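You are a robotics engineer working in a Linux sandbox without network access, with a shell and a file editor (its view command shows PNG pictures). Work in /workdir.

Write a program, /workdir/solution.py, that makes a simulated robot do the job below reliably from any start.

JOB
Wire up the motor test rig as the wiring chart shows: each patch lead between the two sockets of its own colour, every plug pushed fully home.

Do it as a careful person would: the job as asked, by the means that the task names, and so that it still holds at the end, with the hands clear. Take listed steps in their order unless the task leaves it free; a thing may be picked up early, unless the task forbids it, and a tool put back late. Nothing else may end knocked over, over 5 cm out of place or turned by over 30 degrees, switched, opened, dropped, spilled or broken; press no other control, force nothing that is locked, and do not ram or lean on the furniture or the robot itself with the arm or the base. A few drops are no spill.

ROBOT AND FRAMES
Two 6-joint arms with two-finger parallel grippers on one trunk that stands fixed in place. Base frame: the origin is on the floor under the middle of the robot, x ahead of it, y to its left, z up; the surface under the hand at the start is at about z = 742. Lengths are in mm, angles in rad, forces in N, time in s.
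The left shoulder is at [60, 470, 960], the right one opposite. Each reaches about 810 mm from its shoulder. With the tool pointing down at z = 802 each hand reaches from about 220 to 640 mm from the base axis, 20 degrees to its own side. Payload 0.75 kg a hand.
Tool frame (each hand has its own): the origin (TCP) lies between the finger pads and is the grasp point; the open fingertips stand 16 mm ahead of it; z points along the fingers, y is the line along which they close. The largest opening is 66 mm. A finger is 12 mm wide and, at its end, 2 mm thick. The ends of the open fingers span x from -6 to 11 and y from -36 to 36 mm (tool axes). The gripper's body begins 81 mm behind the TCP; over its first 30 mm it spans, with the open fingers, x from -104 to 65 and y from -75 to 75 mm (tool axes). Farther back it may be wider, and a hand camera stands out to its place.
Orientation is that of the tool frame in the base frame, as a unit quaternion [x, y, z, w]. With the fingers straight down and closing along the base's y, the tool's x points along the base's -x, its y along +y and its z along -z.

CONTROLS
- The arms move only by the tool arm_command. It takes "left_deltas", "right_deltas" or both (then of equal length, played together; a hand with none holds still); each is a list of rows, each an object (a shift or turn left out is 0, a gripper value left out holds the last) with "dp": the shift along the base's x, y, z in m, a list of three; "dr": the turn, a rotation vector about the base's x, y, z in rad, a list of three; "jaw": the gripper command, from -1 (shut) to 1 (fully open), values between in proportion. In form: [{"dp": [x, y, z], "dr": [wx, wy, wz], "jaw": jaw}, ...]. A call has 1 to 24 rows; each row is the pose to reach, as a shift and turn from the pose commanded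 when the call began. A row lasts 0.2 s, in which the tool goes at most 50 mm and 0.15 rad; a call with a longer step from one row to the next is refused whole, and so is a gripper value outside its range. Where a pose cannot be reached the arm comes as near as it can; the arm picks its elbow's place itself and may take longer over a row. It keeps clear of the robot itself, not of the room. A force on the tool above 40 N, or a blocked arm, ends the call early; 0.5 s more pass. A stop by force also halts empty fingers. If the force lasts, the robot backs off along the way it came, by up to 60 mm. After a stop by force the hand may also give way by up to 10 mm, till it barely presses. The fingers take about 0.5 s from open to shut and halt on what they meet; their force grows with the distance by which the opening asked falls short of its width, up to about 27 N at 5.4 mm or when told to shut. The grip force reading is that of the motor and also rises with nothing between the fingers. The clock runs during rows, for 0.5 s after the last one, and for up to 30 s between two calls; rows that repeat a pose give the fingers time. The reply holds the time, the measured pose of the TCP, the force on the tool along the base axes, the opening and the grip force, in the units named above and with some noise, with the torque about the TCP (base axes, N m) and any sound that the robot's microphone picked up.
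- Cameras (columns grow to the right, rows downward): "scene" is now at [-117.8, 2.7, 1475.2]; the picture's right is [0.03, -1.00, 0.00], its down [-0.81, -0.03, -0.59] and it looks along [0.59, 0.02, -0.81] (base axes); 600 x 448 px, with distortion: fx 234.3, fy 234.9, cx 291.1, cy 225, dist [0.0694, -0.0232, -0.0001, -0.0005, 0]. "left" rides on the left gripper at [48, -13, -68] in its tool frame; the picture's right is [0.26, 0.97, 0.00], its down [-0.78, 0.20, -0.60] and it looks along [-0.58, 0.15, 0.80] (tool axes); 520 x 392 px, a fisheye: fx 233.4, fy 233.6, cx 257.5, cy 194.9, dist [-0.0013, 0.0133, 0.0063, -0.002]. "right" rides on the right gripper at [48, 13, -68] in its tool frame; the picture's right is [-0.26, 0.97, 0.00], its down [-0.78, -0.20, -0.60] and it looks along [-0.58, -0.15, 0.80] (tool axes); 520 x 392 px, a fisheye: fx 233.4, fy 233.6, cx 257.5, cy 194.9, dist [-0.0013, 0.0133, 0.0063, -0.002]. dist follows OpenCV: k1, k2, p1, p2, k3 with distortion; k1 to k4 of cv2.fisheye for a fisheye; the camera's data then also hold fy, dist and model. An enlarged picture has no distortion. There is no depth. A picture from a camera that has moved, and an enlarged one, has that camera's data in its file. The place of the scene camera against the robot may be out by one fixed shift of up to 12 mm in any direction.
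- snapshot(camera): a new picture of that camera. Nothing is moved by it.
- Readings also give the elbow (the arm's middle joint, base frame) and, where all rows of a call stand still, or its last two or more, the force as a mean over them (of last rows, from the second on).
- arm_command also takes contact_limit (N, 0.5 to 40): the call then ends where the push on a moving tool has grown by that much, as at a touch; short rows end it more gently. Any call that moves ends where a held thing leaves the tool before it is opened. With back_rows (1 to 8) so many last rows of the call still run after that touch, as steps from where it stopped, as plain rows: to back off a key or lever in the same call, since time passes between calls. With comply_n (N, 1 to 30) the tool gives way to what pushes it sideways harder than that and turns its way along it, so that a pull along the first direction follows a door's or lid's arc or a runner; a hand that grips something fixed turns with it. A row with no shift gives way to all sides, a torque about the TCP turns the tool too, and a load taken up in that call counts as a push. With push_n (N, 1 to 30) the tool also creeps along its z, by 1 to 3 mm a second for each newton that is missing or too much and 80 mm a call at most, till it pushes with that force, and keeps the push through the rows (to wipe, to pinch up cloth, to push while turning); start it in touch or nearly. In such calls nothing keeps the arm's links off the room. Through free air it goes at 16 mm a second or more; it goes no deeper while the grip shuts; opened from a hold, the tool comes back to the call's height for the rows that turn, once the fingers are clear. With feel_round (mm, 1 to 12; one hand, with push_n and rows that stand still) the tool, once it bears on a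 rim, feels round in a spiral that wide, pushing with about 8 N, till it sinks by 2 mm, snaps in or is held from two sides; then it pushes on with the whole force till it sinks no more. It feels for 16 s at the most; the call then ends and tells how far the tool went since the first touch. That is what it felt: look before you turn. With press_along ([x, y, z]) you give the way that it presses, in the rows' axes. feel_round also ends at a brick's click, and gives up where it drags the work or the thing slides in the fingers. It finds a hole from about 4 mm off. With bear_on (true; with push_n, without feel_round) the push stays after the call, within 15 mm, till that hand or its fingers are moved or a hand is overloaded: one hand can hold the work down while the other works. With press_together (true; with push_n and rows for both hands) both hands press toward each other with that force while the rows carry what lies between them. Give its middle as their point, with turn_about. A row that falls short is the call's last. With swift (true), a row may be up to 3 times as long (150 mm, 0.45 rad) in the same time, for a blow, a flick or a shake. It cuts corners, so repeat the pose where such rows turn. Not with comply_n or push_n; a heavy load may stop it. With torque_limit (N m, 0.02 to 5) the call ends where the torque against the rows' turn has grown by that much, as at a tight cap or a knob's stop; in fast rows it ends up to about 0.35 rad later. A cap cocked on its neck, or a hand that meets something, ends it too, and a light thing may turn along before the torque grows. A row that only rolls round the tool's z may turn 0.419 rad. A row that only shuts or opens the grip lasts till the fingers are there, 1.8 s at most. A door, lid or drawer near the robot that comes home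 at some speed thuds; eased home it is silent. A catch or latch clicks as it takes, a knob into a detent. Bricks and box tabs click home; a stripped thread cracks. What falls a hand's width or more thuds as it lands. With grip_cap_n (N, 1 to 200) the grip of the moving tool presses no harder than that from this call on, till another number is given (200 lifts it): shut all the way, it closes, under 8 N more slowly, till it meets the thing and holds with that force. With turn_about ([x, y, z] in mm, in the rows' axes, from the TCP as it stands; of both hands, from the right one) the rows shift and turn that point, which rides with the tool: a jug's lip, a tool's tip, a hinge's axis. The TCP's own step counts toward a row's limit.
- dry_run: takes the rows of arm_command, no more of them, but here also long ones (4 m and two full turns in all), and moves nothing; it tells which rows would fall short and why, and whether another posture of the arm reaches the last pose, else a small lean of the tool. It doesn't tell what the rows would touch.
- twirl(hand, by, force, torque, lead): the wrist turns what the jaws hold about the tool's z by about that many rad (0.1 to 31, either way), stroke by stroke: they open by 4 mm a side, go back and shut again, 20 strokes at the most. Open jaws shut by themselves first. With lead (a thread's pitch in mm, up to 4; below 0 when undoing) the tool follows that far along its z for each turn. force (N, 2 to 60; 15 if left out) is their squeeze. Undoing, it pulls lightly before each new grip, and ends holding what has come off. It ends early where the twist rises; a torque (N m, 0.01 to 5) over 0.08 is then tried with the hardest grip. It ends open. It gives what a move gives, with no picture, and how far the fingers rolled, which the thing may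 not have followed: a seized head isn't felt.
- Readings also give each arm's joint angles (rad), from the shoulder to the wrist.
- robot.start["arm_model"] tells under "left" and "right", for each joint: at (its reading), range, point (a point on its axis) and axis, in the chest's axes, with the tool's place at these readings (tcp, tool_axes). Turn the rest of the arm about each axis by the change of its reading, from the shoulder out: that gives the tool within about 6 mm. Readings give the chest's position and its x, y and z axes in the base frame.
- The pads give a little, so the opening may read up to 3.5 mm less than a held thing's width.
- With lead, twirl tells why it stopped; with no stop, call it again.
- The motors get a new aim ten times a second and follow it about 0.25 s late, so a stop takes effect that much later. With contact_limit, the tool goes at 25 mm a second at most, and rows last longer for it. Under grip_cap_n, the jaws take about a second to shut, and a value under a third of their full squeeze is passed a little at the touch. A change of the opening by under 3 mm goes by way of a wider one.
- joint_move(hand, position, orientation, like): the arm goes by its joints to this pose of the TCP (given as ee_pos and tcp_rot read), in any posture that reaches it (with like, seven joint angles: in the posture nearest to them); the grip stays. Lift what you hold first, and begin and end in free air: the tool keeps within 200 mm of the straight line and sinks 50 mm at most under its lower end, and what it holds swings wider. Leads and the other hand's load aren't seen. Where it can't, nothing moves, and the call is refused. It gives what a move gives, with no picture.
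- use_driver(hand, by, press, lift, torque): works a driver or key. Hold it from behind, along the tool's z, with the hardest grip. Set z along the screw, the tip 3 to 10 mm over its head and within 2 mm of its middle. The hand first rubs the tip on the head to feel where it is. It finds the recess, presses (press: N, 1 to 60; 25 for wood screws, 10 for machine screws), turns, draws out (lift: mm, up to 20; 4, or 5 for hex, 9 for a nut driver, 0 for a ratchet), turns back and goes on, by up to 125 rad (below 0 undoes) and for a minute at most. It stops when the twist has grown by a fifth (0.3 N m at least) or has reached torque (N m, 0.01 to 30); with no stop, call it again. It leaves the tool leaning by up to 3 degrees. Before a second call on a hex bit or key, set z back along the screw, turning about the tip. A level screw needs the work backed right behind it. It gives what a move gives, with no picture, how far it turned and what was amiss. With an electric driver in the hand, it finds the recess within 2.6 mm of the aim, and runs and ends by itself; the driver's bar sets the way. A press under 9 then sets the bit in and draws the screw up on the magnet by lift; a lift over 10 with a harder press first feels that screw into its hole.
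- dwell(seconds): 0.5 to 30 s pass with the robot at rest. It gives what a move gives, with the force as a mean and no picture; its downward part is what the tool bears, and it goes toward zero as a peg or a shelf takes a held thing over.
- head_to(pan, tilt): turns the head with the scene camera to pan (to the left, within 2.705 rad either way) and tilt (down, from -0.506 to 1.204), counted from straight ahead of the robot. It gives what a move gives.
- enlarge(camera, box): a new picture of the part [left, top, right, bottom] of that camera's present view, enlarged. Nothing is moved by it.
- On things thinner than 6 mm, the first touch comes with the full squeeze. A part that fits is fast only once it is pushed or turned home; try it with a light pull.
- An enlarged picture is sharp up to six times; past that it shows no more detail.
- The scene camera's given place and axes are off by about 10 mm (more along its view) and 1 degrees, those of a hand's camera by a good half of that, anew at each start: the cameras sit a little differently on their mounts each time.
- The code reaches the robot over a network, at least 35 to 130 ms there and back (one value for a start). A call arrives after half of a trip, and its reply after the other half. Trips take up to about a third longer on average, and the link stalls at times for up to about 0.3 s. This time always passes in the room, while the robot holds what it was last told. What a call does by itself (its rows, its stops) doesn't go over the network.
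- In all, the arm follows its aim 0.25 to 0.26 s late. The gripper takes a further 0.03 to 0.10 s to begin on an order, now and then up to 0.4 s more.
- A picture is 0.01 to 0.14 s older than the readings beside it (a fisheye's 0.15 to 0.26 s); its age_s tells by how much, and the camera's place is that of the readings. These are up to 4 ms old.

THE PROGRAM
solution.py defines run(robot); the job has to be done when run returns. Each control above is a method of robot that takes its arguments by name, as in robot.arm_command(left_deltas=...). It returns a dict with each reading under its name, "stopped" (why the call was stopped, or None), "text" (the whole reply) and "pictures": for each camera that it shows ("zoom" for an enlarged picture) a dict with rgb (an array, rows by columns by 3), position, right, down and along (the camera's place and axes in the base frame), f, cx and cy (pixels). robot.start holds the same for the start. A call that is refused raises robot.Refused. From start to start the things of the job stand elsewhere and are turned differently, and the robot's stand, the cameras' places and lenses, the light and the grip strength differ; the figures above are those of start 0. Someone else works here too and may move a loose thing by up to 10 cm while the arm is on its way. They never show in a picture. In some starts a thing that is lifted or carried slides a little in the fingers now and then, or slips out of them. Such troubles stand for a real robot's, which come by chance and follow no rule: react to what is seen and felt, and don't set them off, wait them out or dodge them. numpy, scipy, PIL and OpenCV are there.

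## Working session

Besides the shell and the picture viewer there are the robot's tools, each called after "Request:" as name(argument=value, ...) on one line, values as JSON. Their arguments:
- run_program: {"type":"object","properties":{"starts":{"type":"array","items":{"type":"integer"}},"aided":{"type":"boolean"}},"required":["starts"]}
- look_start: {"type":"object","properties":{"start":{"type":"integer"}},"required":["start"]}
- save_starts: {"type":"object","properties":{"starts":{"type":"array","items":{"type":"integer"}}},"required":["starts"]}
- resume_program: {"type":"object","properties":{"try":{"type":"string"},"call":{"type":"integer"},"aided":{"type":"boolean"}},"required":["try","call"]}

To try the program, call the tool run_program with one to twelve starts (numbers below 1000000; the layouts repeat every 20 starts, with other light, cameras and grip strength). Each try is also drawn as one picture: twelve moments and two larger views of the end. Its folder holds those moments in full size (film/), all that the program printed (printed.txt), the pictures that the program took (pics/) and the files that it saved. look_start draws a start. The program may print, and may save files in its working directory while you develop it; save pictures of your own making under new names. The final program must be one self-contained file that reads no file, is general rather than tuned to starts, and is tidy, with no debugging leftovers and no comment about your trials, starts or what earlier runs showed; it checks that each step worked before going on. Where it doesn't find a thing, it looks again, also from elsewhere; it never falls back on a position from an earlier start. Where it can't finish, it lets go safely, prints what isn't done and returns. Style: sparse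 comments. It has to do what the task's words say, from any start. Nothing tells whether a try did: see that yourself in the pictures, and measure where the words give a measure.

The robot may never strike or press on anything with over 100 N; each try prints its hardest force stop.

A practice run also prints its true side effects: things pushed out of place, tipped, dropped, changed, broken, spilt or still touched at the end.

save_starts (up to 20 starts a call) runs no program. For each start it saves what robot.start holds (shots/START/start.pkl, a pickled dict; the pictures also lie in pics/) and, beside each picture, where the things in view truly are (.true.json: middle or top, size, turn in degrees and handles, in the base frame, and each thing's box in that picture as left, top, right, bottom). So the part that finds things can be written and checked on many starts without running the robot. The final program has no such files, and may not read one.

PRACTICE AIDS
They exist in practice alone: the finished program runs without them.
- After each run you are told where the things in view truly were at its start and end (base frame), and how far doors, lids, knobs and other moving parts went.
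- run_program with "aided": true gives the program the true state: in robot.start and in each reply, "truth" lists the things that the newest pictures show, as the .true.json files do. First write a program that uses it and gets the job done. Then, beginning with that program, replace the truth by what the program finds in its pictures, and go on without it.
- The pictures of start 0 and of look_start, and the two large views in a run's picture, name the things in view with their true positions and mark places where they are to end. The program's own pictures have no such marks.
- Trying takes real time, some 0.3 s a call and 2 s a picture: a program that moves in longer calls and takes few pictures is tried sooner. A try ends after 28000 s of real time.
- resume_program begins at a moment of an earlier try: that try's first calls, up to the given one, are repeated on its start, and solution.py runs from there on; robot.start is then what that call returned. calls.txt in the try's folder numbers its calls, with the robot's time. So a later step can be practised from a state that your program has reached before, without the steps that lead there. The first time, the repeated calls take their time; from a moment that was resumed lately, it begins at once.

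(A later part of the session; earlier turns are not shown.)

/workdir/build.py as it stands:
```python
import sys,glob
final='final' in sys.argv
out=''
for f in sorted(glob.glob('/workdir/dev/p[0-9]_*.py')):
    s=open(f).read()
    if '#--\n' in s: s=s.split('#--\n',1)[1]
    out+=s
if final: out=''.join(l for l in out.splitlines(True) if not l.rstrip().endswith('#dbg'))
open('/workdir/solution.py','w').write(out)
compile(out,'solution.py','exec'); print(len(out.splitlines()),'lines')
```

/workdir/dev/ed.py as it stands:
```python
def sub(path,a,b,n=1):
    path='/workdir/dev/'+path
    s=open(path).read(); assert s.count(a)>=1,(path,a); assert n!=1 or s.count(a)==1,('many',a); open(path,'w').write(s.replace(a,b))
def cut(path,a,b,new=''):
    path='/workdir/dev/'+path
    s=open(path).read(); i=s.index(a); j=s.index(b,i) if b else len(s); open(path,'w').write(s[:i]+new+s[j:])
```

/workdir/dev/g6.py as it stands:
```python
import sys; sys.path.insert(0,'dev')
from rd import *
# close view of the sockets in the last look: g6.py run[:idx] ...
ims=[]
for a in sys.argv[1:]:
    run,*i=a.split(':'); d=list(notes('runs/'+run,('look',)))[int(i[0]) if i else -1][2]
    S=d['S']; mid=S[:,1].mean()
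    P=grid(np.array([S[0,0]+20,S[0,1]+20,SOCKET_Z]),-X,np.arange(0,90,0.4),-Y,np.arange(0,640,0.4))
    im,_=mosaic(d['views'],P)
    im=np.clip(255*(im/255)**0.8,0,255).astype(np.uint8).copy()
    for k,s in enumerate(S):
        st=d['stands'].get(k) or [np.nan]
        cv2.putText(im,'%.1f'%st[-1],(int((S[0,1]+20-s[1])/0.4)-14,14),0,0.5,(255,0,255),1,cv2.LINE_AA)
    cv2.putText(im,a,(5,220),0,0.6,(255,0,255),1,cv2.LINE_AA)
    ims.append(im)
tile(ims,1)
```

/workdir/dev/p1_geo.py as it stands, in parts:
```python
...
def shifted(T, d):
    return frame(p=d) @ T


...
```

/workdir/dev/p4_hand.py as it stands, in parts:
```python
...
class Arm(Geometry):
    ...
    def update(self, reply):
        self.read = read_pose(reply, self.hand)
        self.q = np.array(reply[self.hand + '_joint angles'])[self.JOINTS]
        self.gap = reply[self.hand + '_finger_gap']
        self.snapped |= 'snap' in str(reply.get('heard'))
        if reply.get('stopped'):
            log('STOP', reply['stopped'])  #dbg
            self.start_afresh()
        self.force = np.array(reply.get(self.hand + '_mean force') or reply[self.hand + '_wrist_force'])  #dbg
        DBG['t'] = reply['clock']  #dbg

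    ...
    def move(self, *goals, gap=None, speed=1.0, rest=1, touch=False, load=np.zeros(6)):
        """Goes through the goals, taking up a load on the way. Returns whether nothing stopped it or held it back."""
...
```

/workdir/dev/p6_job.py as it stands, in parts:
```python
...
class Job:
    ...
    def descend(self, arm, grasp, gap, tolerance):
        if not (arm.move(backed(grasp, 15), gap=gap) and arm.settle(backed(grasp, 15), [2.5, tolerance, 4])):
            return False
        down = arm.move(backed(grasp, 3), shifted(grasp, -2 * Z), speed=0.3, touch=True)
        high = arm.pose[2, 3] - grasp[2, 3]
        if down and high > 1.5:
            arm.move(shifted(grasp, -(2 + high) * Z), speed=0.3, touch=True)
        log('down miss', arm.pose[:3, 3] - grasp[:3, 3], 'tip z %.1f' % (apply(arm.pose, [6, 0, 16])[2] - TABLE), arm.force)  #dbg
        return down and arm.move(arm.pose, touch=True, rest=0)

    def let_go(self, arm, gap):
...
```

```bash
cd /workdir && python3 dev/g6.py 035_start{127,129,130,131,132}; grep -B4 -A2 "passed its limit" runs/035_start1{28,48}/log.txt | cut -c1-210; python3 dev/f2.py runs/035_start1{28,48,68,88} | cut -c1-230
```

```text
runs/035_start128/log.txt- 596.1 hover purple share 0.93 h 1.0 shift [-0.24 -0.87  1.06] [ 0.51  1.07 -0.3 ] q [ 0.58  0.21  2.46 -1.16  0.5   2.13]
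runs/035_start128/log.txt- 596.1   room [8.67 0.   5.   5.  ]
runs/035_start128/log.txt- 597.8   settle [-0.44  0.15 -1.41]
runs/035_start128/log.txt- 599.7 down miss [-0.31  0.67  1.21] tip z 1.2 [-16.3  -0.7  25.7]
runs/035_start128/log.txt: 600.7 STOP stopped in row 1 (right hand): the force on the tool passed its limit at 40 N (the readings are from after the stop); the commanded pose is now the measured one
runs/035_start128/log.txt- 601.8 shut 11.6 [-0.98 -3.15  1.64] [-10.55  -0.94  14.42]
runs/035_start128/log.txt- 607.5 stands 4:0.0 9:0.2 2:-0.1 8:-0.3 5:0.1 0:0.2 1:0.0 6:0.3 10:0.1 14:-0.1 proud []
--
runs/035_start148/log.txt-1026.6 drawn share 0.71 [ 0.43  0.05 -0.23] [ 0.   -0.8  -0.58] q [ 0.94  0.65  1.7  -0.21  0.42  0.46]
runs/035_start148/log.txt-1026.6 overlaid 0.00
runs/035_start148/log.txt-1026.6 no seat
runs/035_start148/log.txt-1026.6 put down (array([330.  ,  13.07]), np.float64(0.0))
runs/035_start148/log.txt:1026.6 STOP stopped in row 13 (right hand): the force on the tool passed its limit at 40 N (the readings are from after the stop); the commanded pose is now the measured one
runs/035_start148/log.txt-1032.6 HELD BACK [  0.3   -1.74 -10.3 ] True
runs/035_start148/log.txt-1039.9 look red 2 [1.95 1.34]
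runs/035_start128 28 steps, 15 clean
   56.7 == tug yellow 0 [ 350. -120.] [-120. 50.] right 22 plug [ 451. -112.] tz1.8 [tug grip 2.0 tip z 2.1] [tugged 1.8 [-122.26 48.67 3.85] [ ]
   97.0 == tug yellow 0 [ 364. -149.] [-65. 27.] right 30 plug [ 426. -155.] tz2.2 [tug grip 1.6 tip z 2.3] [tugged 1.6 [-64.85 26.27 5.85] [ 4]
   172.7 white R9 t30 c0.3 (488 -56 -7) hv0.79 tz1.7 |0.89 OK15 [no tug red 0]
   210.9 green L2 t30 c0.8 (444 106 8) hv0.95 tz-0.6 |0.98 OK16 [no tug red 0]
   248.8 green L8 t30 c10.8 (441 151 25) hv0.95 tz-1.0 [no seat] [put down (array([330. , 12.04]), n] [no tug red 0]
   277.9 green R8 t22 c1.0 (326 38 57) hv0.95 tz1.4 |0.74 OK17 [no tug red 1]
   319.0 red R5 t30 c1.1 (405 7 65) hv0.90 [covered] [no tug red 3]
   454.0 == tug black 4 [410. 94.] [-120. 50.] left 30 plug [482. 186.] tz-1.3 [tug grip 1.2 tip z -1.3] [tugged 1.2 [-118.66 50.79 5.41] [ ]
   589.5 purple R13 t30 c1.0 (400 -392 -26) hv0.93 tz1.2 STOP:force GAP11.6
   641.9 == tug purple 1 [ 356. -424.] [-71. -71.] right 30 plug [ 441. -356.] tz1.8 [tug grip 1.6 tip z 1.7] [tugged 1.6 [-69.73 -70.35 7.64] [ ]
   715.6 == tug orange 1 [ 276. -182.] [-37. 15.] right 30 plug [ 390. -234.] tz2.5 [tug grip 1.4 tip z 2.5] [tugged 1.2 [-37.49 15.18 6.79] [ 4]
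   856.3 yellow R3 t30 c3.3 (324 -95 88) hv0.95 tz1.6 [no seat] [put down (array([330. , 12.04]), n]
   962.5 == tug brown 1 [ 413. -450.] [-92. 38.] right 30 plug [ 428. -493.] tz1.0 [tug grip 1.6 tip z 1.4] [tugged 1.6 [-93.32 38.74 6.16] [ 2]
runs/035_start148 44 steps, 16 clean
   59.3 == tug yellow 0 [ 346. -119.] [-120. 50.] right 30 plug [ 456. -110.] tz0.9 [tug grip 1.3 tip z 1.0] [tugged 1.3 [-119.87 50.84 8.2 ] [ ]
   214.9 green L8 t30 c10.7 (444 150 25) hv0.97 tz0.9 [no seat] [put down (array([330. , -6.93]), n]
   245.1 green R8 t22 c1.0 (327 18 56) hv0.97 tz0.6 |0.74 OK16 [no tug red 1]
   286.0 red R5 t30 c1.0 (385 7 76) hv0.76 [HELD BACK [ -4.85 -3.57 -12.28] Tr] tz10.4 [no tug red 1]
   308.0 red R5 t30 c2.0 (401 17 76) hv0.98 [covered]
   323.6 == tug red 4 [352. -79.] [-120. 50.] left 30 plug [385. 8.] [HELD BACK [-5.39 2.15 -7.34] True] tz2.7 [tug grip 2.6 tip z 2.9] [HELD BACK [-17.67 1.08 -8.64] True] [tugged 2.3 [ 0.35 5.99 14.55] [12.]
   354.8 red R5 t30 c3.6 (404 7 76) hv0.88 [covered] [no tug red 0]
   369.1 black L1 t30 c1.1 (524 285 38) hv0.97 tz1.1 |0.74 OK15 [no tug red 0]
   411.2 == tug black 4 [424. 104.] [-130. 0.] left 30 plug [488. 182.] tz0.3 [tug grip 1.3 tip z 0.3] [tugged 1.3 [-128.31 0.29 6.69] [ 3] [no tug red 0]
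   521.9 yellow L3 t30 c1.4 (400 -119 -48) hv0.62 [covered] [no tug yellow 3]
   538.0 yellow L3 t30 c3.9 (400 -119 -48) hv0.66 [covered] [no tug yellow 4]
   554.4 yellow L3 t30 c4.4 (400 -119 -48) hv0.62 [covered] [no tug yellow 5]
   570.2 yellow L3 t30 c6.9 (400 -119 -48) hv0.62 [covered]
   586.4 == tug orange 0 [ 378. -189.] [-70. 0.] right 30 plug [ 422. -243.] tz0.6 [tug grip 1.3 tip z 0.6] [tugged 1.3 [-69.94 -0.31 6.97] [ 2]
   759.1 orange R12 t22 c0.8 (354 -245 -55) hv0.70 [HELD BACK [ -5.11 -7.05 -11.24] Tr] tz9.5
   777.1 orange R12 t15 c2.6 (356 -244 -56) hv0.66 tz0.5 GAP20.8
   803.6 == tug orange 4 [ 342. -183.] [-70. 0.] right 30 plug [ 369. -238.] tz0.9 [tug grip 2.0 tip z 1.2] [tugged 2.0 [-68.74 0.29 5.79] [ 4.]
   989.7 == tug yellow 6 [ 366. -182.] [ 28. -28.] right 30 plug [409. -49.] [HELD BACK [ 1.21 -3.32 -8.57] True] tz3.2 [tug grip 0.0 tip z 3.9] [tugged 0.0 [-2.45 3.15 3.92] [-1.8] [no tug yellow 1]
   1012.4 yellow R3 t22 c11.5 (406 -48 40) hv0.77 tz0.4 [no seat] [put down (array([330. , 13.07]), n] STOP:force [HELD BACK [ 0.3 -1.74 -10.3 ] True] [no tug yellow 1]
   1076.7 == tug red 6 [ 408. -144.] [-120. -50.] right 30 plug [341. -3.] tz2.3 [tug grip 0.0 tip z 2.9] [tugged 0.0 [-0.14 1.91 2.86] [-1.1] [no tug red 1] [no tug red 1]
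   1139.5 red R0 t15 c13.5 (406 4 125) hv0.82 [covered] [no tug red 3]
   1156.2 red R0 t22 c14.5 (406 4 125) hv0.92 [covered]
   1173.5 == tug red 4 [438. -48.] [-28. -28.] left 30 plug [406. 4.] [HELD BACK [-2.51 3.11 -9.19] True] tz3.4 [tug grip 0.0 tip z 4.0] [tugged 0.0 [ 2.38 -4.22 3.94] [-0.]
   1196.2 red R0 t15 c16.2 (412 4 111) hv0.93 [covered]
   1211.6 == tug red 6 [428. -39.] [-15. -37.] left 30 plug [412. 4.] tz0.7 [tug grip 2.0 tip z 1.0] [tugged 2.0 [-14.39 -37.47 6.8 ] [-] [no tug red 1]
   1237.5 red R0 t22 c13.3 (400 -21 130) hv0.89 tz-0.3 [no seat] [put down (array([330. , 73.07]), n]
   1310.1 == again 4 1.2000000000000024 0.3589272472099424 left tz35.0 GAP10.6 STOP:blocked d16(0 1)
   1334.7 == again 9 1.1000000000000023 0.0 right tz35.5 d16(-1 1)
runs/035_start168 40 steps, 10 clean
   56.3 == tug yellow 0 [ 349. -138.] [-120. 50.] right 30 plug [ 458. -129.] tz1.3 [tug grip 1.9 tip z 1.3] [tugged 1.9 [-120.54 51.5 7.27] [ 5]
   96.3 white L4 t30 c0.5 (464 -22 -16) hv0.88 tz1.7 |0.98 d-0(-2 -2) |0.87 OK16
   150.3 white R9 t30 c0.3 (497 -75 -11) hv0.84 tz0.8 |0.88 OK15 [no tug red 0]
   187.3 green L2 t30 c0.8 (450 88 8) hv0.97 tz1.2 |1.00 OK16 [no tug red 0]
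   225.8 green L8 t30 c10.7 (446 132 24) hv0.97 tz1.2 [no seat] [put down (array([330. , -25.58]), ] [no tug red 0]
   255.5 green R8 t22 c1.0 (326 -2 53) hv0.97 tz0.9 |0.89 OK17 [no tug red 1]
   294.2 red R5 t30 c0.8 (408 -6 72) hv0.78 [covered]
   309.5 == tug red 3 [ 371. -133.] [-70. 0.] right 15 plug [408. -6.] tz2.5 [tug grip 0.0 tip z 3.6] [tugged 0.0 [1.35 4.02 3.64] [-3.83] [no tug red 1]
   332.0 red R5 t30 c3.5 (397 -2 70) hv0.86 tz1.0 |0.88 d2(-1 -0) |0.95 OK17
   466.0 == tug black 4 [420. 80.] [-130. 0.] left 30 plug [489. 164.] tz0.6 [tug grip 1.8 tip z 0.8] [tugged 1.8 [-128.87 0.14 8.17] [ 2]
   535.9 yellow R7 t30 c0.9 (389 -122 -7) hv0.97 tz1.1 |0.95 d1(3 -0) |0.95 OK16
   583.2 yellow R3 t30 c10.6 (436 -186 -7) hv0.91 tz0.7 [no seat] [put down (array([330. , -5.58]), n]
   786.9 == tug orange 1 [415. 58.] [-130. 0.] left 8 plug [428. -50.] tz2.0 [tug grip 0.0 tip z 3.1] [tugged 0.0 [ 1.04 -2.32 3.15] [-4.] [no tug orange 1]
   808.6 orange R12 t15 c1.7 (382 -139 -93) hv0.97 tz-0.1 |0.90 OK17 [no tug orange 4]
   848.8 brown R11 t30 c2.2 (415 -516 33) hv0.95 tz0.6 |0.89 OK16 [no tug orange 5]
   885.4 == tug brown 1 [ 423. -467.] [-120. 50.] right 30 plug [ 437. -510.] tz0.4 [tug grip 1.9 tip z 0.4] [tugged 1.9 [-119.83 50.37 6.6 ] [ ] [no tug orange 6]
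   917.5 brown R16 t15 c1.5 (314 -457 -99) hv0.93 tz0.5 |0.85 OK17 [no tug orange 7]
   956.2 == again 6 2.4000000000000035 0.0 right tz31.7 GAP10.8 d20(1 -0) [no tug orange 8]
   984.3 == again 6 1.7000000000000028 0.0 right tz35.5 STOP:blocked d16(-0 1) [no tug orange 9]
   1011.1 == again 6 2.100000000000003 0.0 right tz33.5 GAP10.7 [put down (array([330. , -65.58]), ] [no tug orange 0]
   1037.1 black R6 t30 c0.5 (340 -52 8) hv0.56 h7 tz2.9 GAP11.2 dr0.53 x+6 z+0 p-7 |0.55 x-0 z+1 p+6 d4(0 -1) [lost at entry 8.1] [no tug orange 0] [no tug black 5] [no tug orange 10] [no tug orange 0] [no tug black 6] [no tug ora
   1075.9 == again 10 0.5000000000000018 0.0 right tz33.6 d17(0 1) [no tug black 7] [no tug orange 12] [no tug orange 13] [no tug black 8]
   1108.2 == again 12 0 0.3 right tz34.9 [put down (array([ 365. , -505.58])] [no tug black 9]
   1138.7 == tug orange 1 [ 384. -210.] [-130. 0.] right 30 plug [ 477. -152.] tz1.3 [tug grip 1.8 tip z 1.6] [tugged 1.8 [-103.63 -2.68 9.24] [-] [no tug black 10]
   1168.7 orange R12 t15 c1.9 (368 -146 44) hv0.98 h5 tz3.6 |0.95 OK17 [no tug orange 1]
   1203.2 orange R15 t30 c2.3 (388 -432 -23) hv0.95 tz1.1 |0.86 OK18 [no tug black 11] [no tug black 12] [no tug black 13]
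   1236.1 == again 1 0 0.0 left tz35.2 [put down (array([330. , 274.42]), ]
   1306.0 black L6 t22 c10.8 (403 59 -18) hv0.44
   1316.9 black L6 t15 c12.6 (403 59 -17) hv0.53 tz3.8 GAP10.7 dr0.77 x+7 z+2 p-7 [no seat] [put down (array([330. , -65.58]), ]
   1380.4 == again 7 0.700000000000002 0.0 right tz35.1 STOP:blocked d19(-0 1)
runs/035_start188 34 steps, 13 clean
   56.1 == tug yellow 0 [ 366. -106.] [-100. 0.] right 30 plug [ 419. -102.] tz2.4 [tug grip 2.1 tip z 2.2] [tugged 2.1 [-99.09 -0.09 6.32] [ 2]
   86.0 == tug yellow 0 [ 344. -155.] [-65. 27.] right 30 plug [ 404. -143.] tz2.4 [tug grip 1.8 tip z 2.6] [tugged 1.8 [-65.04 27.32 6.92] [ 1]
   151.0 white R9 t30 c0.3 (453 -45 -6) hv0.83 tz1.7 |0.91 OK16 [no tug red 0]
   188.7 green L2 t30 c0.8 (412 116 8) hv0.93 tz0.5 |0.95 OK16 [no tug red 0]
   228.3 green L8 t30 c10.8 (408 161 26) hv0.93 tz0.4 [no seat] [put down (array([330. , 122.09]), ] [no tug red 0]
   256.5 green R8 t38 c1.7 (333 144 85) hv0.96 tz1.6 |0.97 OK15 [no tug red 1]
   303.9 red R5 t30 c0.7 (363 17 77) hv0.74 [covered] [no tug red 3]
   318.6 red R5 t30 c3.2 (363 17 77) hv0.72 [covered]
   332.8 == tug red 4 [ 333. -144.] [-37. -15.] right 15 plug [363. 17.] tz1.1 [tug grip 0.0 tip z 1.8] [tugged 0.0 [1.12 3.62 1.78] [-3.37]
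   427.5 == tug orange 1 [ 267. -212.] [-37. 15.] right 30 plug [ 359. -227.] tz1.5 [tug grip 2.1 tip z 1.5] [tugged 1.8 [-35.81 15.99 6.86] [ 4]
   531.0 red R5 t30 c2.1 (351 18 75) hv0.85 [HELD BACK [ -4.55 -3.91 -12.73] Tr] tz10.8
   589.4 == tug black 4 [390. 112.] [-130. 0.] left 30 plug [459. 207.] tz0.4 [tug grip 1.8 tip z 0.4] [tugged 1.8 [-127.11 0.96 7.77] [ 4]
   763.3 == tug brown 1 [ 379. -430.] [-92. 38.] right 30 plug [ 396. -473.] tz0.4 [tug grip 2.1 tip z 0.5] [tugged 2.1 [-93.27 39. 4.91] [ 3.5]
   832.8 == tug red 1 [ 301. -121.] [ -50. -120.] right 22 plug [351. 19.] tz0.6 [tug grip 2.1 tip z 0.6] [tugged 2.1 [ -48.08 -121.02 6.68] ]
   865.6 == tug yellow 1 [ 350. -181.] [-15. -37.] right 30 plug [ 360. -112.] tz0.9 [tug grip 2.1 tip z 0.7] [tugged 2.1 [-14.88 -36.84 5.82] [ ]
   892.4 == tug yellow 1 [ 287. -296.] [-15. -37.] right 30 plug [ 330. -146.] tz1.3 [tug grip 1.8 tip z 1.5] [tugged 1.8 [-14.89 -37.68 6.66] [ ]
   919.1 yellow R7 t30 c1.3 (340 -172 77) hv0.98 tz1.6 |1.00 OK16 [no tug yellow 1]
   960.8 yellow R3 t15 c14.3 (313 -150 55) hv0.74 tz2.1 [no seat] [put down (array([ 330. , -197.91])] [no tug yellow 1]
   989.4 yellow R3 t8 c12.4 (309 -176 39) hv0.94 tz0.5 GAP10.5 [no seat] [put down (array([ 330. , -197.91])]
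   1015.0 yellow R3 t8 c12.0 (308 -182 34) hv0.94 tz0.5 [no seat] [put down (array([ 330. , -197.91])]
   1039.7 yellow R3 t38 c11.4 (315 -188 25) hv0.95 tz1.7 dr0.68 x-1 z-0 p+3 |0.92 OK15 [no tug red 1]
```

View /workdir/view/b.png

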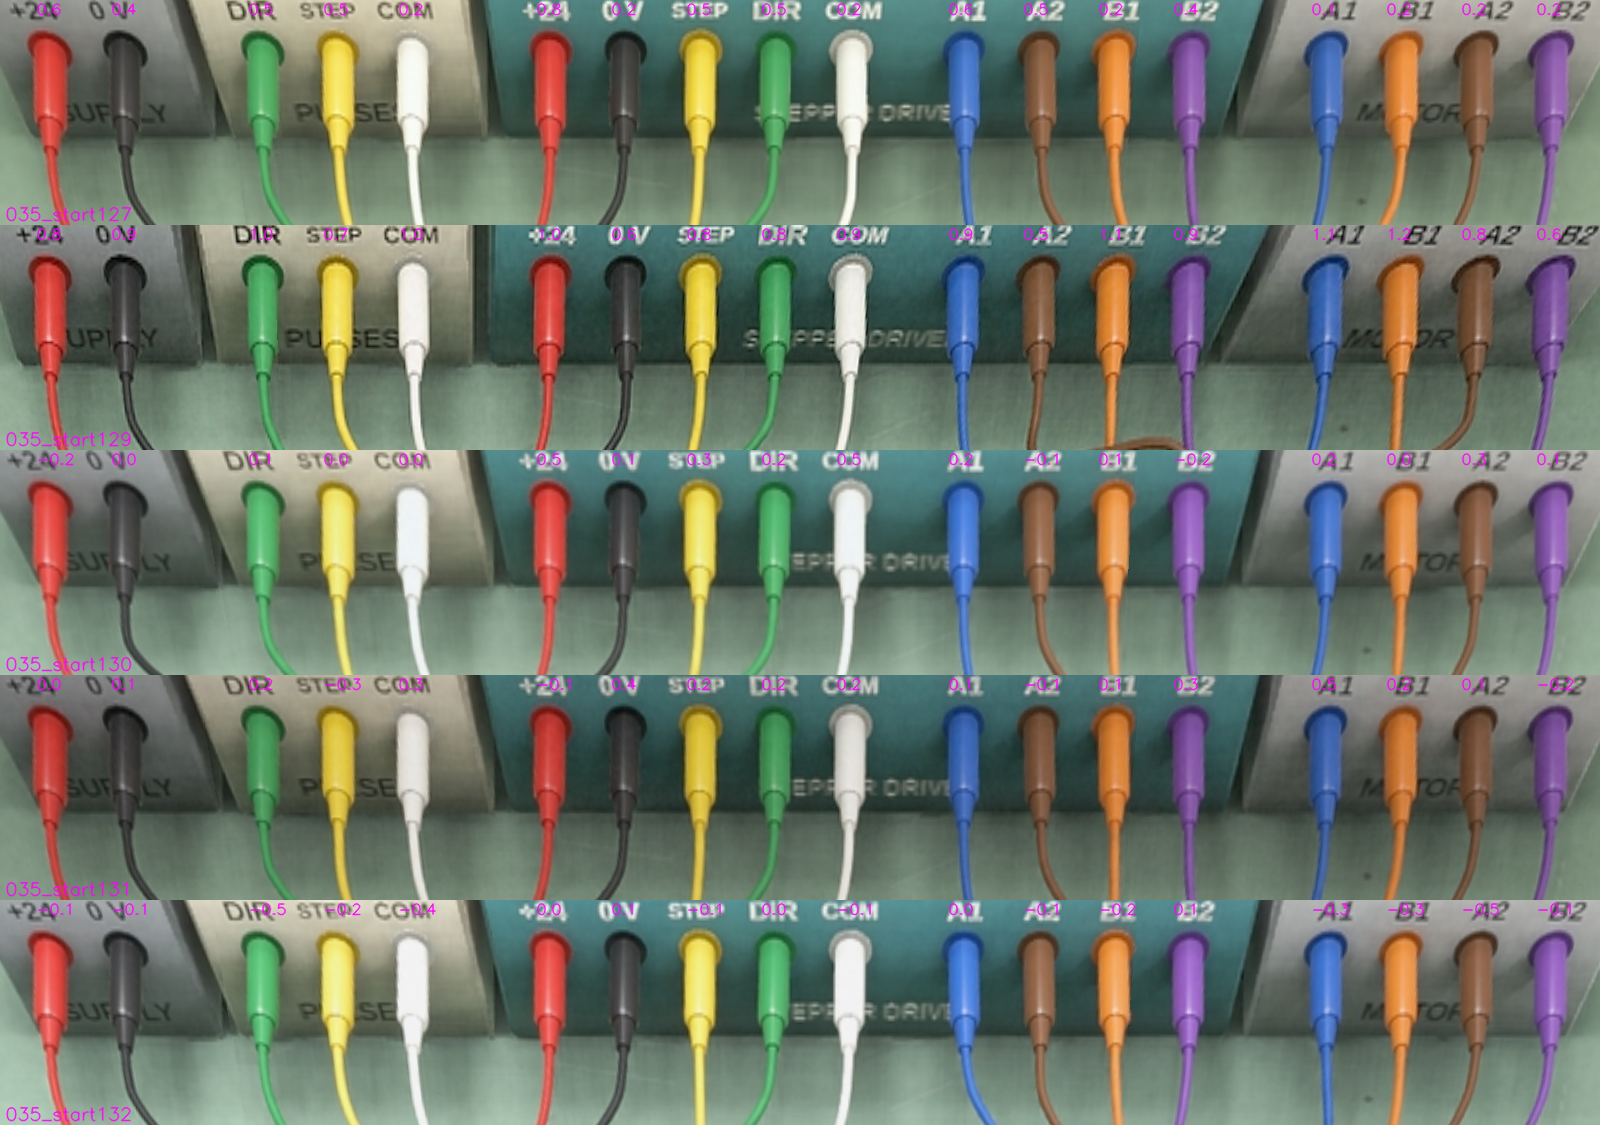

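```bash
cd /workdir && python3 - <<'E'
import sys; sys.path.insert(0,'dev')
from ed import sub,cut
sub('p4_hand.py',"""        self.gap = reply[self.hand + '_finger_gap']
""","""        self.gap, self.force = reply[self.hand + '_finger_gap'], np.array(reply[self.hand + '_wrist_force'])
""")
sub('p4_hand.py',"""        self.force = np.array(reply.get(self.hand + '_mean force') or reply[self.hand + '_wrist_force'])  #dbg
""","")
sub('p6_job.py',"""        return down and arm.move(arm.pose, touch=True, rest=0)
""","""        ease = 0.6 if arm.force[2] > 18 else 0
        return down and arm.move(shifted(arm.pose, ease * Z), touch=True, rest=0)
""")
E
python3 build.py
```

```text
1580 lines
```

Request:
run_program(starts=[208,133,134,135,136,137,138,139,140,141,142,144])

```text
start 208: the program ran to its end; ended at 1394 s after 815 calls; force stops 0; side effects: none; picture: runs/036_start208/film.png
truly, at the start (base frame, mm): red patch lead middle [259.0, 1.0, 745.0]; red plug middle [355.0, 57.0, 748.0], turned -73.0 degrees; red plug middle [372.0, 26.0, 751.0], turned -67.0 degrees; black patch lead middle [434.0, 214.0, 744.0]; black plug middle [512.0, 296.0, 748.0], turned -52.0 degrees; black plug middle [539.0, 263.0, 748.0], turned -52.0 degrees; yellow patch lead middle [334.0, -136.0, 745.0]; yellow plug middle [445.0, -101.0, 748.0], turned -85.0 degrees; yellow plug middle [446.0, -142.0, 748.0], turned -82.0 degrees; green patch lead middle [323.0, 122.0, 744.0]; green plug middle [431.0, 158.0, 748.0], turned -82.0 degrees; green plug middle [437.0, 117.0, 748.0], turned -82.0 degrees; white patch lead middle [339.0, 25.0, 745.0]; white plug middle [451.0, 5.0, 748.0], turned -107.0 degrees; white plug middle [439.0, -27.0, 748.0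], turned -112.0 degrees; blue patch lead middle [316.0, -286.0, 744.0]
truly, at the end (base frame, mm): red patch lead middle [432.0, 59.0, 770.0]; red plug middle [508.0, -30.0, 784.0], turned -89.0 degrees; red plug middle [508.0, 170.0, 784.0], turned -90.0 degrees; black patch lead middle [439.0, 22.0, 780.0]; black plug middle [508.0, 140.0, 784.0], turned -90.0 degrees; black plug middle [508.0, -60.0, 784.0], turned -91.0 degrees; yellow patch lead middle [446.0, -6.0, 783.0]; yellow plug middle [508.0, -90.0, 784.0], turned -89.0 degrees; yellow plug middle [508.0, 55.0, 784.0], turned -91.0 degrees; green patch lead middle [468.0, -44.0, 772.0]; green plug middle [508.0, -120.0, 784.0], turned -90.0 degrees; green plug middle [508.0, 85.0, 784.0], turned -90.0 degrees; white patch lead middle [421.0, -31.0, 762.0]; white plug middle [508.0, 25.0, 784.0], turned -90.0 degrees; white plug middle [508.0, -150.0, 784.0], turned -90.0 degrees; blue patch lead middle [403.0, -267.0, 763.0]
All nine leads are plugged in.

start 133: the program ran to its end; ended at 997 s after 590 calls; force stops 0; side effects: none; picture: runs/036_start133/film.png
truly, at the start (base frame, mm): red patch lead middle [274.0, 81.0, 744.0]; red plug middle [385.0, 108.0, 748.0], turned -87.0 degrees; red plug middle [387.0, 67.0, 748.0], turned -87.0 degrees; black patch lead middle [322.0, 296.0, 744.0]; black plug middle [435.0, 283.0, 748.0], turned -107.0 degrees; black plug middle [423.0, 243.0, 748.0], turned -107.0 degrees; yellow patch lead middle [300.0, -66.0, 744.0]; yellow plug middle [412.0, -43.0, 748.0], turned -89.0 degrees; yellow plug middle [412.0, -85.0, 748.0], turned -89.0 degrees; green patch lead middle [360.0, 191.0, 744.0]; green plug middle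 [474.0, 197.0, 748.0], turned -98.0 degrees; green plug middle [468.0, 155.0, 748.0], turned -98.0 degrees; white patch lead middle [352.0, 36.0, 744.0]; white plug middle [463.0, 62.0, 748.0], turned -87.0 degrees; white plug middle [465.0, 20.0, 748.0], turned -87.0 degrees; blue patch lead middle [349.0, -257.0, 744.0]
truly, at the end (base frame, mm): red patch lead middle [411.0, 120.0, 764.0]; red plug middle [508.0, 220.0, 784.0], turned -90.0 degrees; red plug middle [508.0, 20.0, 784.0], turned -90.0 degrees; black patch lead middle [427.0, 90.0, 768.0]; black plug middle [508.0, -10.0, 784.0], turned -91.0 degrees; black plug middle [508.0, 190.0, 784.0], turned -90.0 degrees; yellow patch lead middle [403.0, 34.0, 766.0]; yellow plug middle [508.0, 105.0, 784.0], turned -90.0 degrees; yellow plug middle [508.0, -40.0, 784.0], turned -89.0 degrees; green patch lead middle [428.0, 33.0, 767.0]; green plug middle [508.0, -70.0, 784.0], turned -91.0 degrees; green plug middle [508.0, 135.0, 784.0], turned -90.0 degrees; white patch lead middle [407.0, -12.0, 764.0]; white plug middle [508.0, 75.0, 784.0], turned -90.0 degrees; white plug middle [508.0, -100.0, 784.0], turned -90.0 degrees; blue patch lead middle [404.0, -218.0, 762.0]
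All nine leads are plugged in.

start 134: the program ran to its end; ended at 1049 s after 635 calls; force stops 0; side effects: none; picture: runs/036_start134/film.png
truly, at the start (base frame, mm): red patch lead middle [299.0, 111.0, 744.0]; red plug middle [413.0, 112.0, 748.0], turned -101.0 degrees; red plug middle [405.0, 70.0, 748.0], turned -101.0 degrees; black patch lead middle [366.0, 302.0, 744.0]; black plug middle [473.0, 342.0, 748.0], turned -80.0 degrees; black plug middle [480.0, 300.0, 748.0], turned -80.0 degrees; yellow patch lead middle [317.0, -130.0, 744.0]; yellow plug middle [410.0, -64.0, 748.0], turned -65.0 degrees; yellow plug middle [428.0, -103.0, 748.0], turned -65.0 degrees; green patch lead middle [319.0, 218.0, 744.0]; green plug middle [434.0, 222.0, 748.0], turned -99.0 degrees; green plug middle [427.0, 181.0, 748.0], turned -99.0 degrees; white patch lead middle [279.0, -2.0, 744.0]; white plug middle [390.0, 28.0, 748.0], turned -85.0 degrees; white plug middle [393.0, -14.0, 748.0], turned -85.0 degrees; blue patch lead middle [354.0, -264.0, 744.0]
truly, at the end (base frame, mm): red patch lead middle [411.0, 120.0, 763.0]; red plug middle [508.0, 220.0, 784.0], turned -90.0 degrees; red plug middle [508.0, 20.0, 784.0], turned -90.0 degrees; black patch lead middle [427.0, 90.0, 767.0]; black plug middle [508.0, -10.0, 784.0], turned -91.0 degrees; black plug middle [508.0, 190.0, 784.0], turned -90.0 degrees; yellow patch lead middle [410.0, 30.0, 776.0]; yellow plug middle [508.0, -40.0, 784.0], turned -90.0 degrees; yellow plug middle [508.0, 105.0, 784.0], turned -90.0 degrees; green patch lead middle [425.0, 35.0, 773.0]; green plug middle [508.0, -70.0, 784.0], turned -91.0 degrees; green plug middle [508.0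, 135.0, 784.0], turned -90.0 degrees; white patch lead middle [407.0, -13.0, 764.0]; white plug middle [508.0, 75.0, 784.0], turned -90.0 degrees; white plug middle [508.0, -100.0, 784.0], turned -90.0 degrees; blue patch lead middle [403.0, -218.0, 764.0]
All nine leads are plugged in.

start 135: the program ran to its end; ended at 1000 s after 602 calls; force stops 0; side effects: none; picture: runs/036_start135/film.png
truly, at the start (base frame, mm): red patch lead middle [294.0, 128.0, 745.0]; red plug middle [412.0, 110.0, 748.0], turned -113.0 degrees; red plug middle [381.0, 51.0, 748.0], turned -116.0 degrees; black patch lead middle [282.0, 291.0, 745.0]; black plug middle [397.0, 312.0, 748.0], turned -86.0 degrees; black plug middle [391.0, 289.0, 748.0], turned -80.0 degrees; yellow patch lead middle [307.0, -64.0, 744.0]; yellow plug middle [421.0, -56.0, 748.0], turned -97.0 degrees; yellow plug middle [416.0, -98.0, 748.0], turned -97.0 degrees; green patch lead middle [339.0, 239.0, 744.0]; green plug middle [452.0, 222.0, 748.0], turned -107.0 degrees; green plug middle [438.0, 182.0, 748.0], turned -110.0 degrees; white patch lead middle [350.0, 71.0, 744.0]; white plug middle [460.0, 72.0, 748.0], turned -109.0 degrees; white plug middle [459.0, 25.0, 748.0], turned -102.0 degrees; blue patch lead middle [278.0, -226.0, 744.0]
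truly, at the end (base frame, mm): red patch lead middle [411.0, 121.0, 764.0]; red plug middle [508.0, 220.0, 784.0], turned -90.0 degrees; red plug middle [508.0, 20.0, 784.0], turned -91.0 degrees; black patch lead middle [427.0, 90.0, 768.0]; black plug middle [508.0, -10.0, 784.0], turned -91.0 degrees; black plug middle [508.0, 190.0, 784.0], turned -90.0 degrees; yellow patch lead middle [417.0, 35.0, 771.0]; yellow plug middle [508.0, -40.0, 784.0], turned -90.0 degrees; yellow plug middle [508.0, 105.0, 784.0], turned -90.0 degrees; green patch lead middle [428.0, 33.0, 767.0]; green plug middle [508.0, -70.0, 784.0], turned -91.0 degrees; green plug middle [508.0, 135.0, 784.0], turned -90.0 degrees; white patch lead middle [407.0, -8.0, 763.0]; white plug middle [508.0, 75.0, 784.0], turned -90.0 degrees; white plug middle [508.0, -100.0, 784.0], turned -90.0 degrees; blue patch lead middle [403.0, -221.0, 766.0]
All nine leads are plugged in.

start 136: the program ran to its end; ended at 1091 s after 660 calls; force stops 0; side effects: none; picture: runs/036_start136/film.png
truly, at the start (base frame, mm): red patch lead middle [320.0, 186.0, 744.0]; red plug middle [429.0, 223.0, 748.0], turned -81.0 degrees; red plug middle [434.0, 182.0, 748.0], turned -85.0 degrees; black patch lead middle [377.0, 483.0, 744.0]; black plug middle [484.0, 442.0, 748.0], turned -121.0 degrees; black plug middle [462.0, 406.0, 748.0], turned -121.0 degrees; yellow patch lead middle [284.0, -2.0, 744.0]; yellow plug middle [395.0, 24.0, 748.0], turned -87.0 degrees; yellow plug middle [397.0, -18.0, 748.0], turned -87.0 degrees; green patch lead middle [354.0, 257.0, 744.0]; green plug middle [448.0, 321.0, 748.0], turned -66.0 degrees; green plug middle [465.0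, 282.0, 748.0], turned -66.0 degrees; white patch lead middle [305.0, 122.0, 744.0]; white plug middle [414.0, 123.0, 748.0], turned -100.0 degrees; white plug middle [417.0, 84.0, 748.0], turned -105.0 degrees; blue patch lead middle [266.0, -147.0, 744.0]
truly, at the end (base frame, mm): red patch lead middle [410.0, 220.0, 764.0]; red plug middle [508.0, 320.0, 784.0], turned -90.0 degrees; red plug middle [508.0, 120.0, 784.0], turned -90.0 degrees; black patch lead middle [426.0, 190.0, 768.0]; black plug middle [508.0, 90.0, 784.0], turned -91.0 degrees; black plug middle [508.0, 290.0, 784.0], turned -90.0 degrees; yellow patch lead middle [403.0, 135.0, 766.0]; yellow plug middle [508.0, 205.0, 784.0], turned -90.0 degrees; yellow plug middle [508.0, 60.0, 784.0], turned -91.0 degrees; green patch lead middle [428.0, 133.0, 768.0]; green plug middle [508.0, 30.0, 784.0], turned -91.0 degrees; green plug middle [508.0, 235.0, 784.0], turned -90.0 degrees; white patch lead middle [407.0, 88.0, 763.0]; white plug middle [508.0, 175.0, 784.0], turned -90.0 degrees; white plug middle [508.0, 0.0, 784.0], turned -90.0 degrees; blue patch lead middle [404.0, -119.0, 763.0]
All nine leads are plugged in.

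start 137: the program ran to its end; ended at 824 s after 485 calls; force stops 0; side effects: none; picture: runs/036_start137/film.png
truly, at the start (base frame, mm): red patch lead middle [264.0, 68.0, 744.0]; red plug middle [372.0, 105.0, 748.0], turned -81.0 degrees; red plug middle [379.0, 64.0, 748.0], turned -81.0 degrees; black patch lead middle [340.0, 354.0, 744.0]; black plug middle [446.0, 312.0, 748.0], turned -122.0 degrees; black plug middle [424.0, 276.0, 748.0], turned -122.0 degrees; yellow patch lead middle [287.0, -93.0, 744.0]; yellow plug middle [400.0, -73.0, 748.0], turned -91.0 degrees; yellow plug middle [399.0, -115.0, 748.0], turned -91.0 degrees; green patch lead middle [282.0, 189.0, 744.0]; green plug middle [395.0, 204.0, 748.0], turned -93.0 degrees; green plug middle [393.0, 162.0, 748.0], turned -93.0 degrees; white patch lead middle [278.0, -11.0, 744.0]; white plug middle [391.0, 5.0, 748.0], turned -93.0 degrees; white plug middle [389.0, -37.0, 748.0], turned -93.0 degrees; blue patch lead middle [341.0, -232.0, 744.0]
truly, at the end (base frame, mm): red patch lead middle [410.0, 120.0, 764.0]; red plug middle [508.0, 220.0, 784.0], turned -90.0 degrees; red plug middle [508.0, 20.0, 784.0], turned -91.0 degrees; black patch lead middle [426.0, 90.0, 768.0]; black plug middle [508.0, -10.0, 784.0], turned -91.0 degrees; black plug middle [508.0, 190.0, 784.0], turned -90.0 degrees; yellow patch lead middle [416.0, 35.0, 771.0]; yellow plug middle [508.0, -40.0, 784.0], turned -90.0 degrees; yellow plug middle [508.0, 105.0, 784.0], turned -90.0 degrees; green patch lead middle [430.0, 32.0, 767.0]; green plug middle [508.0, -70.0, 784.0], turned -91.0 degrees; green plug middle [508.0, 135.0, 784.0], turned -90.0 degrees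; white patch lead middle [407.0, -13.0, 763.0]; white plug middle [508.0, 75.0, 784.0], turned -90.0 degrees; white plug middle [508.0, -100.0, 784.0], turned -90.0 degrees; blue patch lead middle [406.0, -234.0, 765.0]
All nine leads are plugged in.

start 138: the program ran to its end; ended at 1047 s after 616 calls; force stops 0; side effects: none; picture: runs/036_start138/film.png
truly, at the start (base frame, mm): red patch lead middle [332.0, 164.0, 744.0]; red plug middle [446.0, 165.0, 748.0], turned -100.0 degrees; red plug middle [439.0, 124.0, 748.0], turned -100.0 degrees; black patch lead middle [254.0, 262.0, 744.0]; black plug middle [352.0, 321.0, 748.0], turned -69.0 degrees; black plug middle [367.0, 282.0, 748.0], turned -69.0 degrees; yellow patch lead middle [320.0, -17.0, 744.0]; yellow plug middle [434.0, -17.0, 748.0], turned -100.0 degrees; yellow plug middle [426.0, -58.0, 748.0], turned -100.0 degrees; green patch lead middle [356.0, 254.0, 748.0]; green plug middle [470.0, 255.0, 748.0], turned -102.0 degrees; green plug middle [461.0, 214.0, 748.0], turned -102.0 degrees; white patch lead middle [344.0, 40.0, 744.0]; white plug middle [456.0, 60.0, 748.0], turned -91.0 degrees; white plug middle [456.0, 17.0, 748.0], turned -91.0 degrees; blue patch lead middle [320.0, -217.0, 744.0]
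truly, at the end (base frame, mm): red patch lead middle [411.0, 170.0, 763.0]; red plug middle [508.0, 270.0, 784.0], turned -90.0 degrees; red plug middle [508.0, 70.0, 784.0], turned -90.0 degrees; black patch lead middle [428.0, 140.0, 766.0]; black plug middle [508.0, 40.0, 784.0], turned -90.0 degrees; black plug middle [508.0, 240.0, 784.0], turned -90.0 degrees; yellow patch lead middle [403.0, 78.0, 764.0]; yellow plug middle [508.0, 155.0, 784.0], turned -90.0 degrees; yellow plug middle [508.0, 10.0, 784.0], turned -91.0 degrees; green patch lead middle [415.0, 87.0, 777.0]; green plug middle [508.0, -20.0, 784.0], turned -91.0 degrees; green plug middle [508.0, 185.0, 784.0], turned -90.0 degrees; white patch lead middle [404.0, 40.0, 785.0]; white plug middle [508.0, 125.0, 784.0], turned -90.0 degrees; white plug middle [508.0, -50.0, 784.0], turned -90.0 degrees; blue patch lead middle [404.0, -165.0, 762.0]
All nine leads are plugged in.

start 139: the program ran to its end; ended at 885 s after 527 calls; force stops 0; side effects: none; picture: runs/036_start139/film.png
truly, at the start (base frame, mm): red patch lead middle [315.0, 173.0, 744.0]; red plug middle [429.0, 173.0, 748.0], turned -101.0 degrees; red plug middle [422.0, 132.0, 748.0], turned -101.0 degrees; black patch lead middle [441.0, 353.0, 744.0]; black plug middle [553.0, 373.0, 748.0], turned -90.0 degrees; black plug middle [553.0, 331.0, 748.0], turned -90.0 degrees; yellow patch lead middle [292.0, -21.0, 744.0]; yellow plug middle [403.0, 5.0, 748.0], turned -88.0 degrees; yellow plug middle [405.0, -37.0, 748.0], turned -88.0 degrees; green patch lead middle [347.0, 244.0, 744.0]; green plug middle [449.0, 296.0, 748.0], turned -74.0 degrees; green plug middle [461.0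, 256.0, 748.0], turned -74.0 degrees; white patch lead middle [323.0, 71.0, 744.0]; white plug middle [437.0, 80.0, 748.0], turned -96.0 degrees; white plug middle [433.0, 38.0, 748.0], turned -96.0 degrees; blue patch lead middle [324.0, -233.0, 745.0]
truly, at the end (base frame, mm): red patch lead middle [411.0, 172.0, 763.0]; red plug middle [508.0, 270.0, 784.0], turned -90.0 degrees; red plug middle [508.0, 70.0, 784.0], turned -90.0 degrees; black patch lead middle [438.0, 137.0, 772.0]; black plug middle [508.0, 240.0, 784.0], turned -90.0 degrees; black plug middle [508.0, 40.0, 784.0], turned -107.0 degrees; yellow patch lead middle [402.0, 83.0, 767.0]; yellow plug middle [508.0, 155.0, 784.0], turned -90.0 degrees; yellow plug middle [508.0, 11.0, 784.0], turned -91.0 degrees; green patch lead middle [422.0, 84.0, 771.0]; green plug middle [508.0, -19.0, 784.0], turned -91.0 degrees; green plug middle [508.0, 185.0, 784.0], turned -90.0 degrees; white patch lead middle [407.0, 38.0, 762.0]; white plug middle [508.0, 125.0, 784.0], turned -90.0 degrees; white plug middle [508.0, -49.0, 784.0], turned -91.0 degrees; blue patch lead middle [408.0, -188.0, 763.0]
All nine leads are plugged in.

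start 140: the program ran to its end; ended at 979 s after 563 calls; force stops 0; side effects: none; picture: runs/036_start140/film.png
truly, at the start (base frame, mm): red patch lead middle [354.0, 150.0, 746.0]; red plug middle [465.0, 140.0, 748.0], turned -100.0 degrees; red plug middle [463.0, 117.0, 748.0], turned -102.0 degrees; black patch lead middle [308.0, 363.0, 744.0]; black plug middle [423.0, 370.0, 748.0], turned -97.0 degrees; black plug middle [417.0, 328.0, 748.0], turned -97.0 degrees; yellow patch lead middle [313.0, -54.0, 744.0]; yellow plug middle [422.0, -19.0, 748.0], turned -83.0 degrees; yellow plug middle [427.0, -61.0, 748.0], turned -83.0 degrees; green patch lead middle [333.0, 207.0, 745.0]; green plug middle [444.0, 245.0, 748.0], turned -80.0 degrees; green plug middle [441.0, 212.0, 748.0], turned -75.0 degrees; white patch lead middle [342.0, 52.0, 744.0]; white plug middle [456.0, 67.0, 748.0], turned -93.0 degrees; white plug middle [453.0, 25.0, 748.0], turned -93.0 degrees; blue patch lead middle [361.0, -247.0, 748.0]
truly, at the end (base frame, mm): red patch lead middle [412.0, 164.0, 763.0]; red plug middle [508.0, 270.0, 784.0], turned -90.0 degrees; red plug middle [508.0, 70.0, 784.0], turned -90.0 degrees; black patch lead middle [428.0, 140.0, 768.0]; black plug middle [508.0, 40.0, 784.0], turned -91.0 degrees; black plug middle [508.0, 240.0, 784.0], turned -90.0 degrees; yellow patch lead middle [403.0, 87.0, 767.0]; yellow plug middle [508.0, 155.0, 784.0], turned -90.0 degrees; yellow plug middle [508.0, 10.0, 784.0], turned -91.0 degrees; green patch lead middle [441.0, 78.0, 773.0]; green plug middle [508.0, 185.0, 784.0], turned -90.0 degrees; green plug middle [508.0, -20.0, 784.0], turned -91.0 degrees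; white patch lead middle [407.0, 38.0, 763.0]; white plug middle [508.0, 125.0, 784.0], turned -90.0 degrees; white plug middle [508.0, -50.0, 784.0], turned -91.0 degrees; blue patch lead middle [404.0, -174.0, 765.0]
All nine leads are plugged in.

start 141: the program ran to its end; ended at 850 s after 524 calls; force stops 0; side effects: none; picture: runs/036_start141/film.png
truly, at the start (base frame, mm): red patch lead middle [336.0, 19.0, 744.0]; red plug middle [445.0, 53.0, 748.0], turned -84.0 degrees; red plug middle [450.0, 11.0, 748.0], turned -84.0 degrees; black patch lead middle [355.0, 227.0, 744.0]; black plug middle [454.0, 284.0, 748.0], turned -71.0 degrees; black plug middle [467.0, 244.0, 748.0], turned -71.0 degrees; yellow patch lead middle [298.0, -123.0, 744.0]; yellow plug middle [411.0, -113.0, 748.0], turned -96.0 degrees; yellow plug middle [407.0, -155.0, 748.0], turned -96.0 degrees; green patch lead middle [277.0, 162.0, 744.0]; green plug middle [390.0, 144.0, 748.0], turned -105.0 degrees; green plug middle [382.0, 133.0, 748.0], turned -97.0 degrees; white patch lead middle [324.0, -57.0, 744.0]; white plug middle [435.0, -29.0, 748.0], turned -87.0 degrees; white plug middle [438.0, -71.0, 748.0], turned -87.0 degrees; blue patch lead middle [309.0, -293.0, 744.0]
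truly, at the end (base frame, mm): red patch lead middle [411.0, 71.0, 762.0]; red plug middle [508.0, 170.0, 784.0], turned -90.0 degrees; red plug middle [508.0, -30.0, 784.0], turned -91.0 degrees; black patch lead middle [428.0, 40.0, 766.0]; black plug middle [508.0, -60.0, 784.0], turned -91.0 degrees; black plug middle [508.0, 140.0, 784.0], turned -90.0 degrees; yellow patch lead middle [419.0, -18.0, 768.0]; yellow plug middle [508.0, -90.0, 784.0], turned -90.0 degrees; yellow plug middle [508.0, 55.0, 784.0], turned -89.0 degrees; green patch lead middle [416.0, -14.0, 771.0]; green plug middle [508.0, -120.0, 784.0], turned -90.0 degrees; green plug middle [508.0, 85.0, 784.0], turned -90.0 degrees; white patch lead middle [404.0, -63.0, 775.0]; white plug middle [508.0, 25.0, 784.0], turned -89.0 degrees; white plug middle [508.0, -150.0, 784.0], turned -90.0 degrees; blue patch lead middle [403.0, -268.0, 763.0]
All nine leads are plugged in.

start 142: the program ran to its end; ended at 884 s after 531 calls; force stops 0; side effects: none; picture: runs/036_start142/film.png
truly, at the start (base frame, mm): red patch lead middle [281.0, 265.0, 745.0]; red plug middle [399.0, 275.0, 748.0], turned -88.0 degrees; red plug middle [387.0, 235.0, 748.0], turned -94.0 degrees; black patch lead middle [280.0, 454.0, 744.0]; black plug middle [392.0, 431.0, 748.0], turned -112.0 degrees; black plug middle [376.0, 392.0, 748.0], turned -112.0 degrees; yellow patch lead middle [352.0, 82.0, 744.0]; yellow plug middle [466.0, 103.0, 748.0], turned -97.0 degrees; yellow plug middle [461.0, 61.0, 748.0], turned -97.0 degrees; green patch lead middle [357.0, 319.0, 744.0]; green plug middle [453.0, 385.0, 748.0], turned -64.0 degrees; green plug middle [466.0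, 344.0, 748.0], turned -66.0 degrees; white patch lead middle [260.0, 133.0, 744.0]; white plug middle [373.0, 152.0, 748.0], turned -91.0 degrees; white plug middle [372.0, 110.0, 748.0], turned -91.0 degrees; blue patch lead middle [317.0, -110.0, 744.0]
truly, at the end (base frame, mm): red patch lead middle [411.0, 270.0, 764.0]; red plug middle [508.0, 370.0, 784.0], turned -90.0 degrees; red plug middle [508.0, 170.0, 784.0], turned -90.0 degrees; black patch lead middle [429.0, 240.0, 767.0]; black plug middle [508.0, 140.0, 784.0], turned -91.0 degrees; black plug middle [508.0, 340.0, 784.0], turned -90.0 degrees; yellow patch lead middle [415.0, 185.0, 765.0]; yellow plug middle [508.0, 110.0, 784.0], turned -91.0 degrees; yellow plug middle [508.0, 255.0, 784.0], turned -90.0 degrees; green patch lead middle [420.0, 181.0, 778.0]; green plug middle [508.0, 80.0, 784.0], turned -91.0 degrees; green plug middle [508.0, 285.0, 784.0], turned -90.0 degrees; white patch lead middle [406.0, 137.0, 765.0]; white plug middle [508.0, 225.0, 784.0], turned -90.0 degrees; white plug middle [508.0, 50.0, 784.0], turned -91.0 degrees; blue patch lead middle [404.0, -68.0, 763.0]
All nine leads are plugged in.

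start 144: the program ran to its end; ended at 913 s after 556 calls; force stops 0; side effects: none; picture: runs/036_start144/film.png
truly, at the start (base frame, mm): red patch lead middle [285.0, 149.0, 745.0]; red plug middle [397.0, 168.0, 748.0], turned -92.0 degrees; red plug middle [397.0, 126.0, 748.0], turned -91.0 degrees; black patch lead middle [331.0, 383.0, 744.0]; black plug middle [445.0, 383.0, 748.0], turned -101.0 degrees; black plug middle [437.0, 342.0, 748.0], turned -101.0 degrees; yellow patch lead middle [307.0, -30.0, 744.0]; yellow plug middle [417.0, 3.0, 748.0], turned -84.0 degrees; yellow plug middle [421.0, -39.0, 748.0], turned -84.0 degrees; green patch lead middle [319.0, 213.0, 744.0]; green plug middle [429.0, 246.0, 748.0], turned -84.0 degrees; green plug middle [433.0, 205.0, 748.0], turned -84.0 degrees; white patch lead middle [358.0, 120.0, 744.0]; white plug middle [470.0, 146.0, 748.0], turned -88.0 degrees; white plug middle [471.0, 104.0, 748.0], turned -88.0 degrees; blue patch lead middle [276.0, -242.0, 744.0]
truly, at the end (base frame, mm): red patch lead middle [410.0, 171.0, 765.0]; red plug middle [508.0, 270.0, 784.0], turned -90.0 degrees; red plug middle [508.0, 70.0, 784.0], turned -90.0 degrees; black patch lead middle [426.0, 140.0, 768.0]; black plug middle [508.0, 41.0, 784.0], turned -91.0 degrees; black plug middle [508.0, 240.0, 784.0], turned -90.0 degrees; yellow patch lead middle [402.0, 85.0, 766.0]; yellow plug middle [508.0, 155.0, 784.0], turned -90.0 degrees; yellow plug middle [508.0, 11.0, 784.0], turned -91.0 degrees; green patch lead middle [429.0, 83.0, 767.0]; green plug middle [508.0, -19.0, 784.0], turned -91.0 degrees; green plug middle [508.0, 185.0, 784.0], turned -90.0 degrees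; white patch lead middle [406.0, 39.0, 764.0]; white plug middle [508.0, 125.0, 784.0], turned -90.0 degrees; white plug middle [508.0, -50.0, 784.0], turned -91.0 degrees; blue patch lead middle [405.0, -163.0, 764.0]
All nine leads are plugged in.
```

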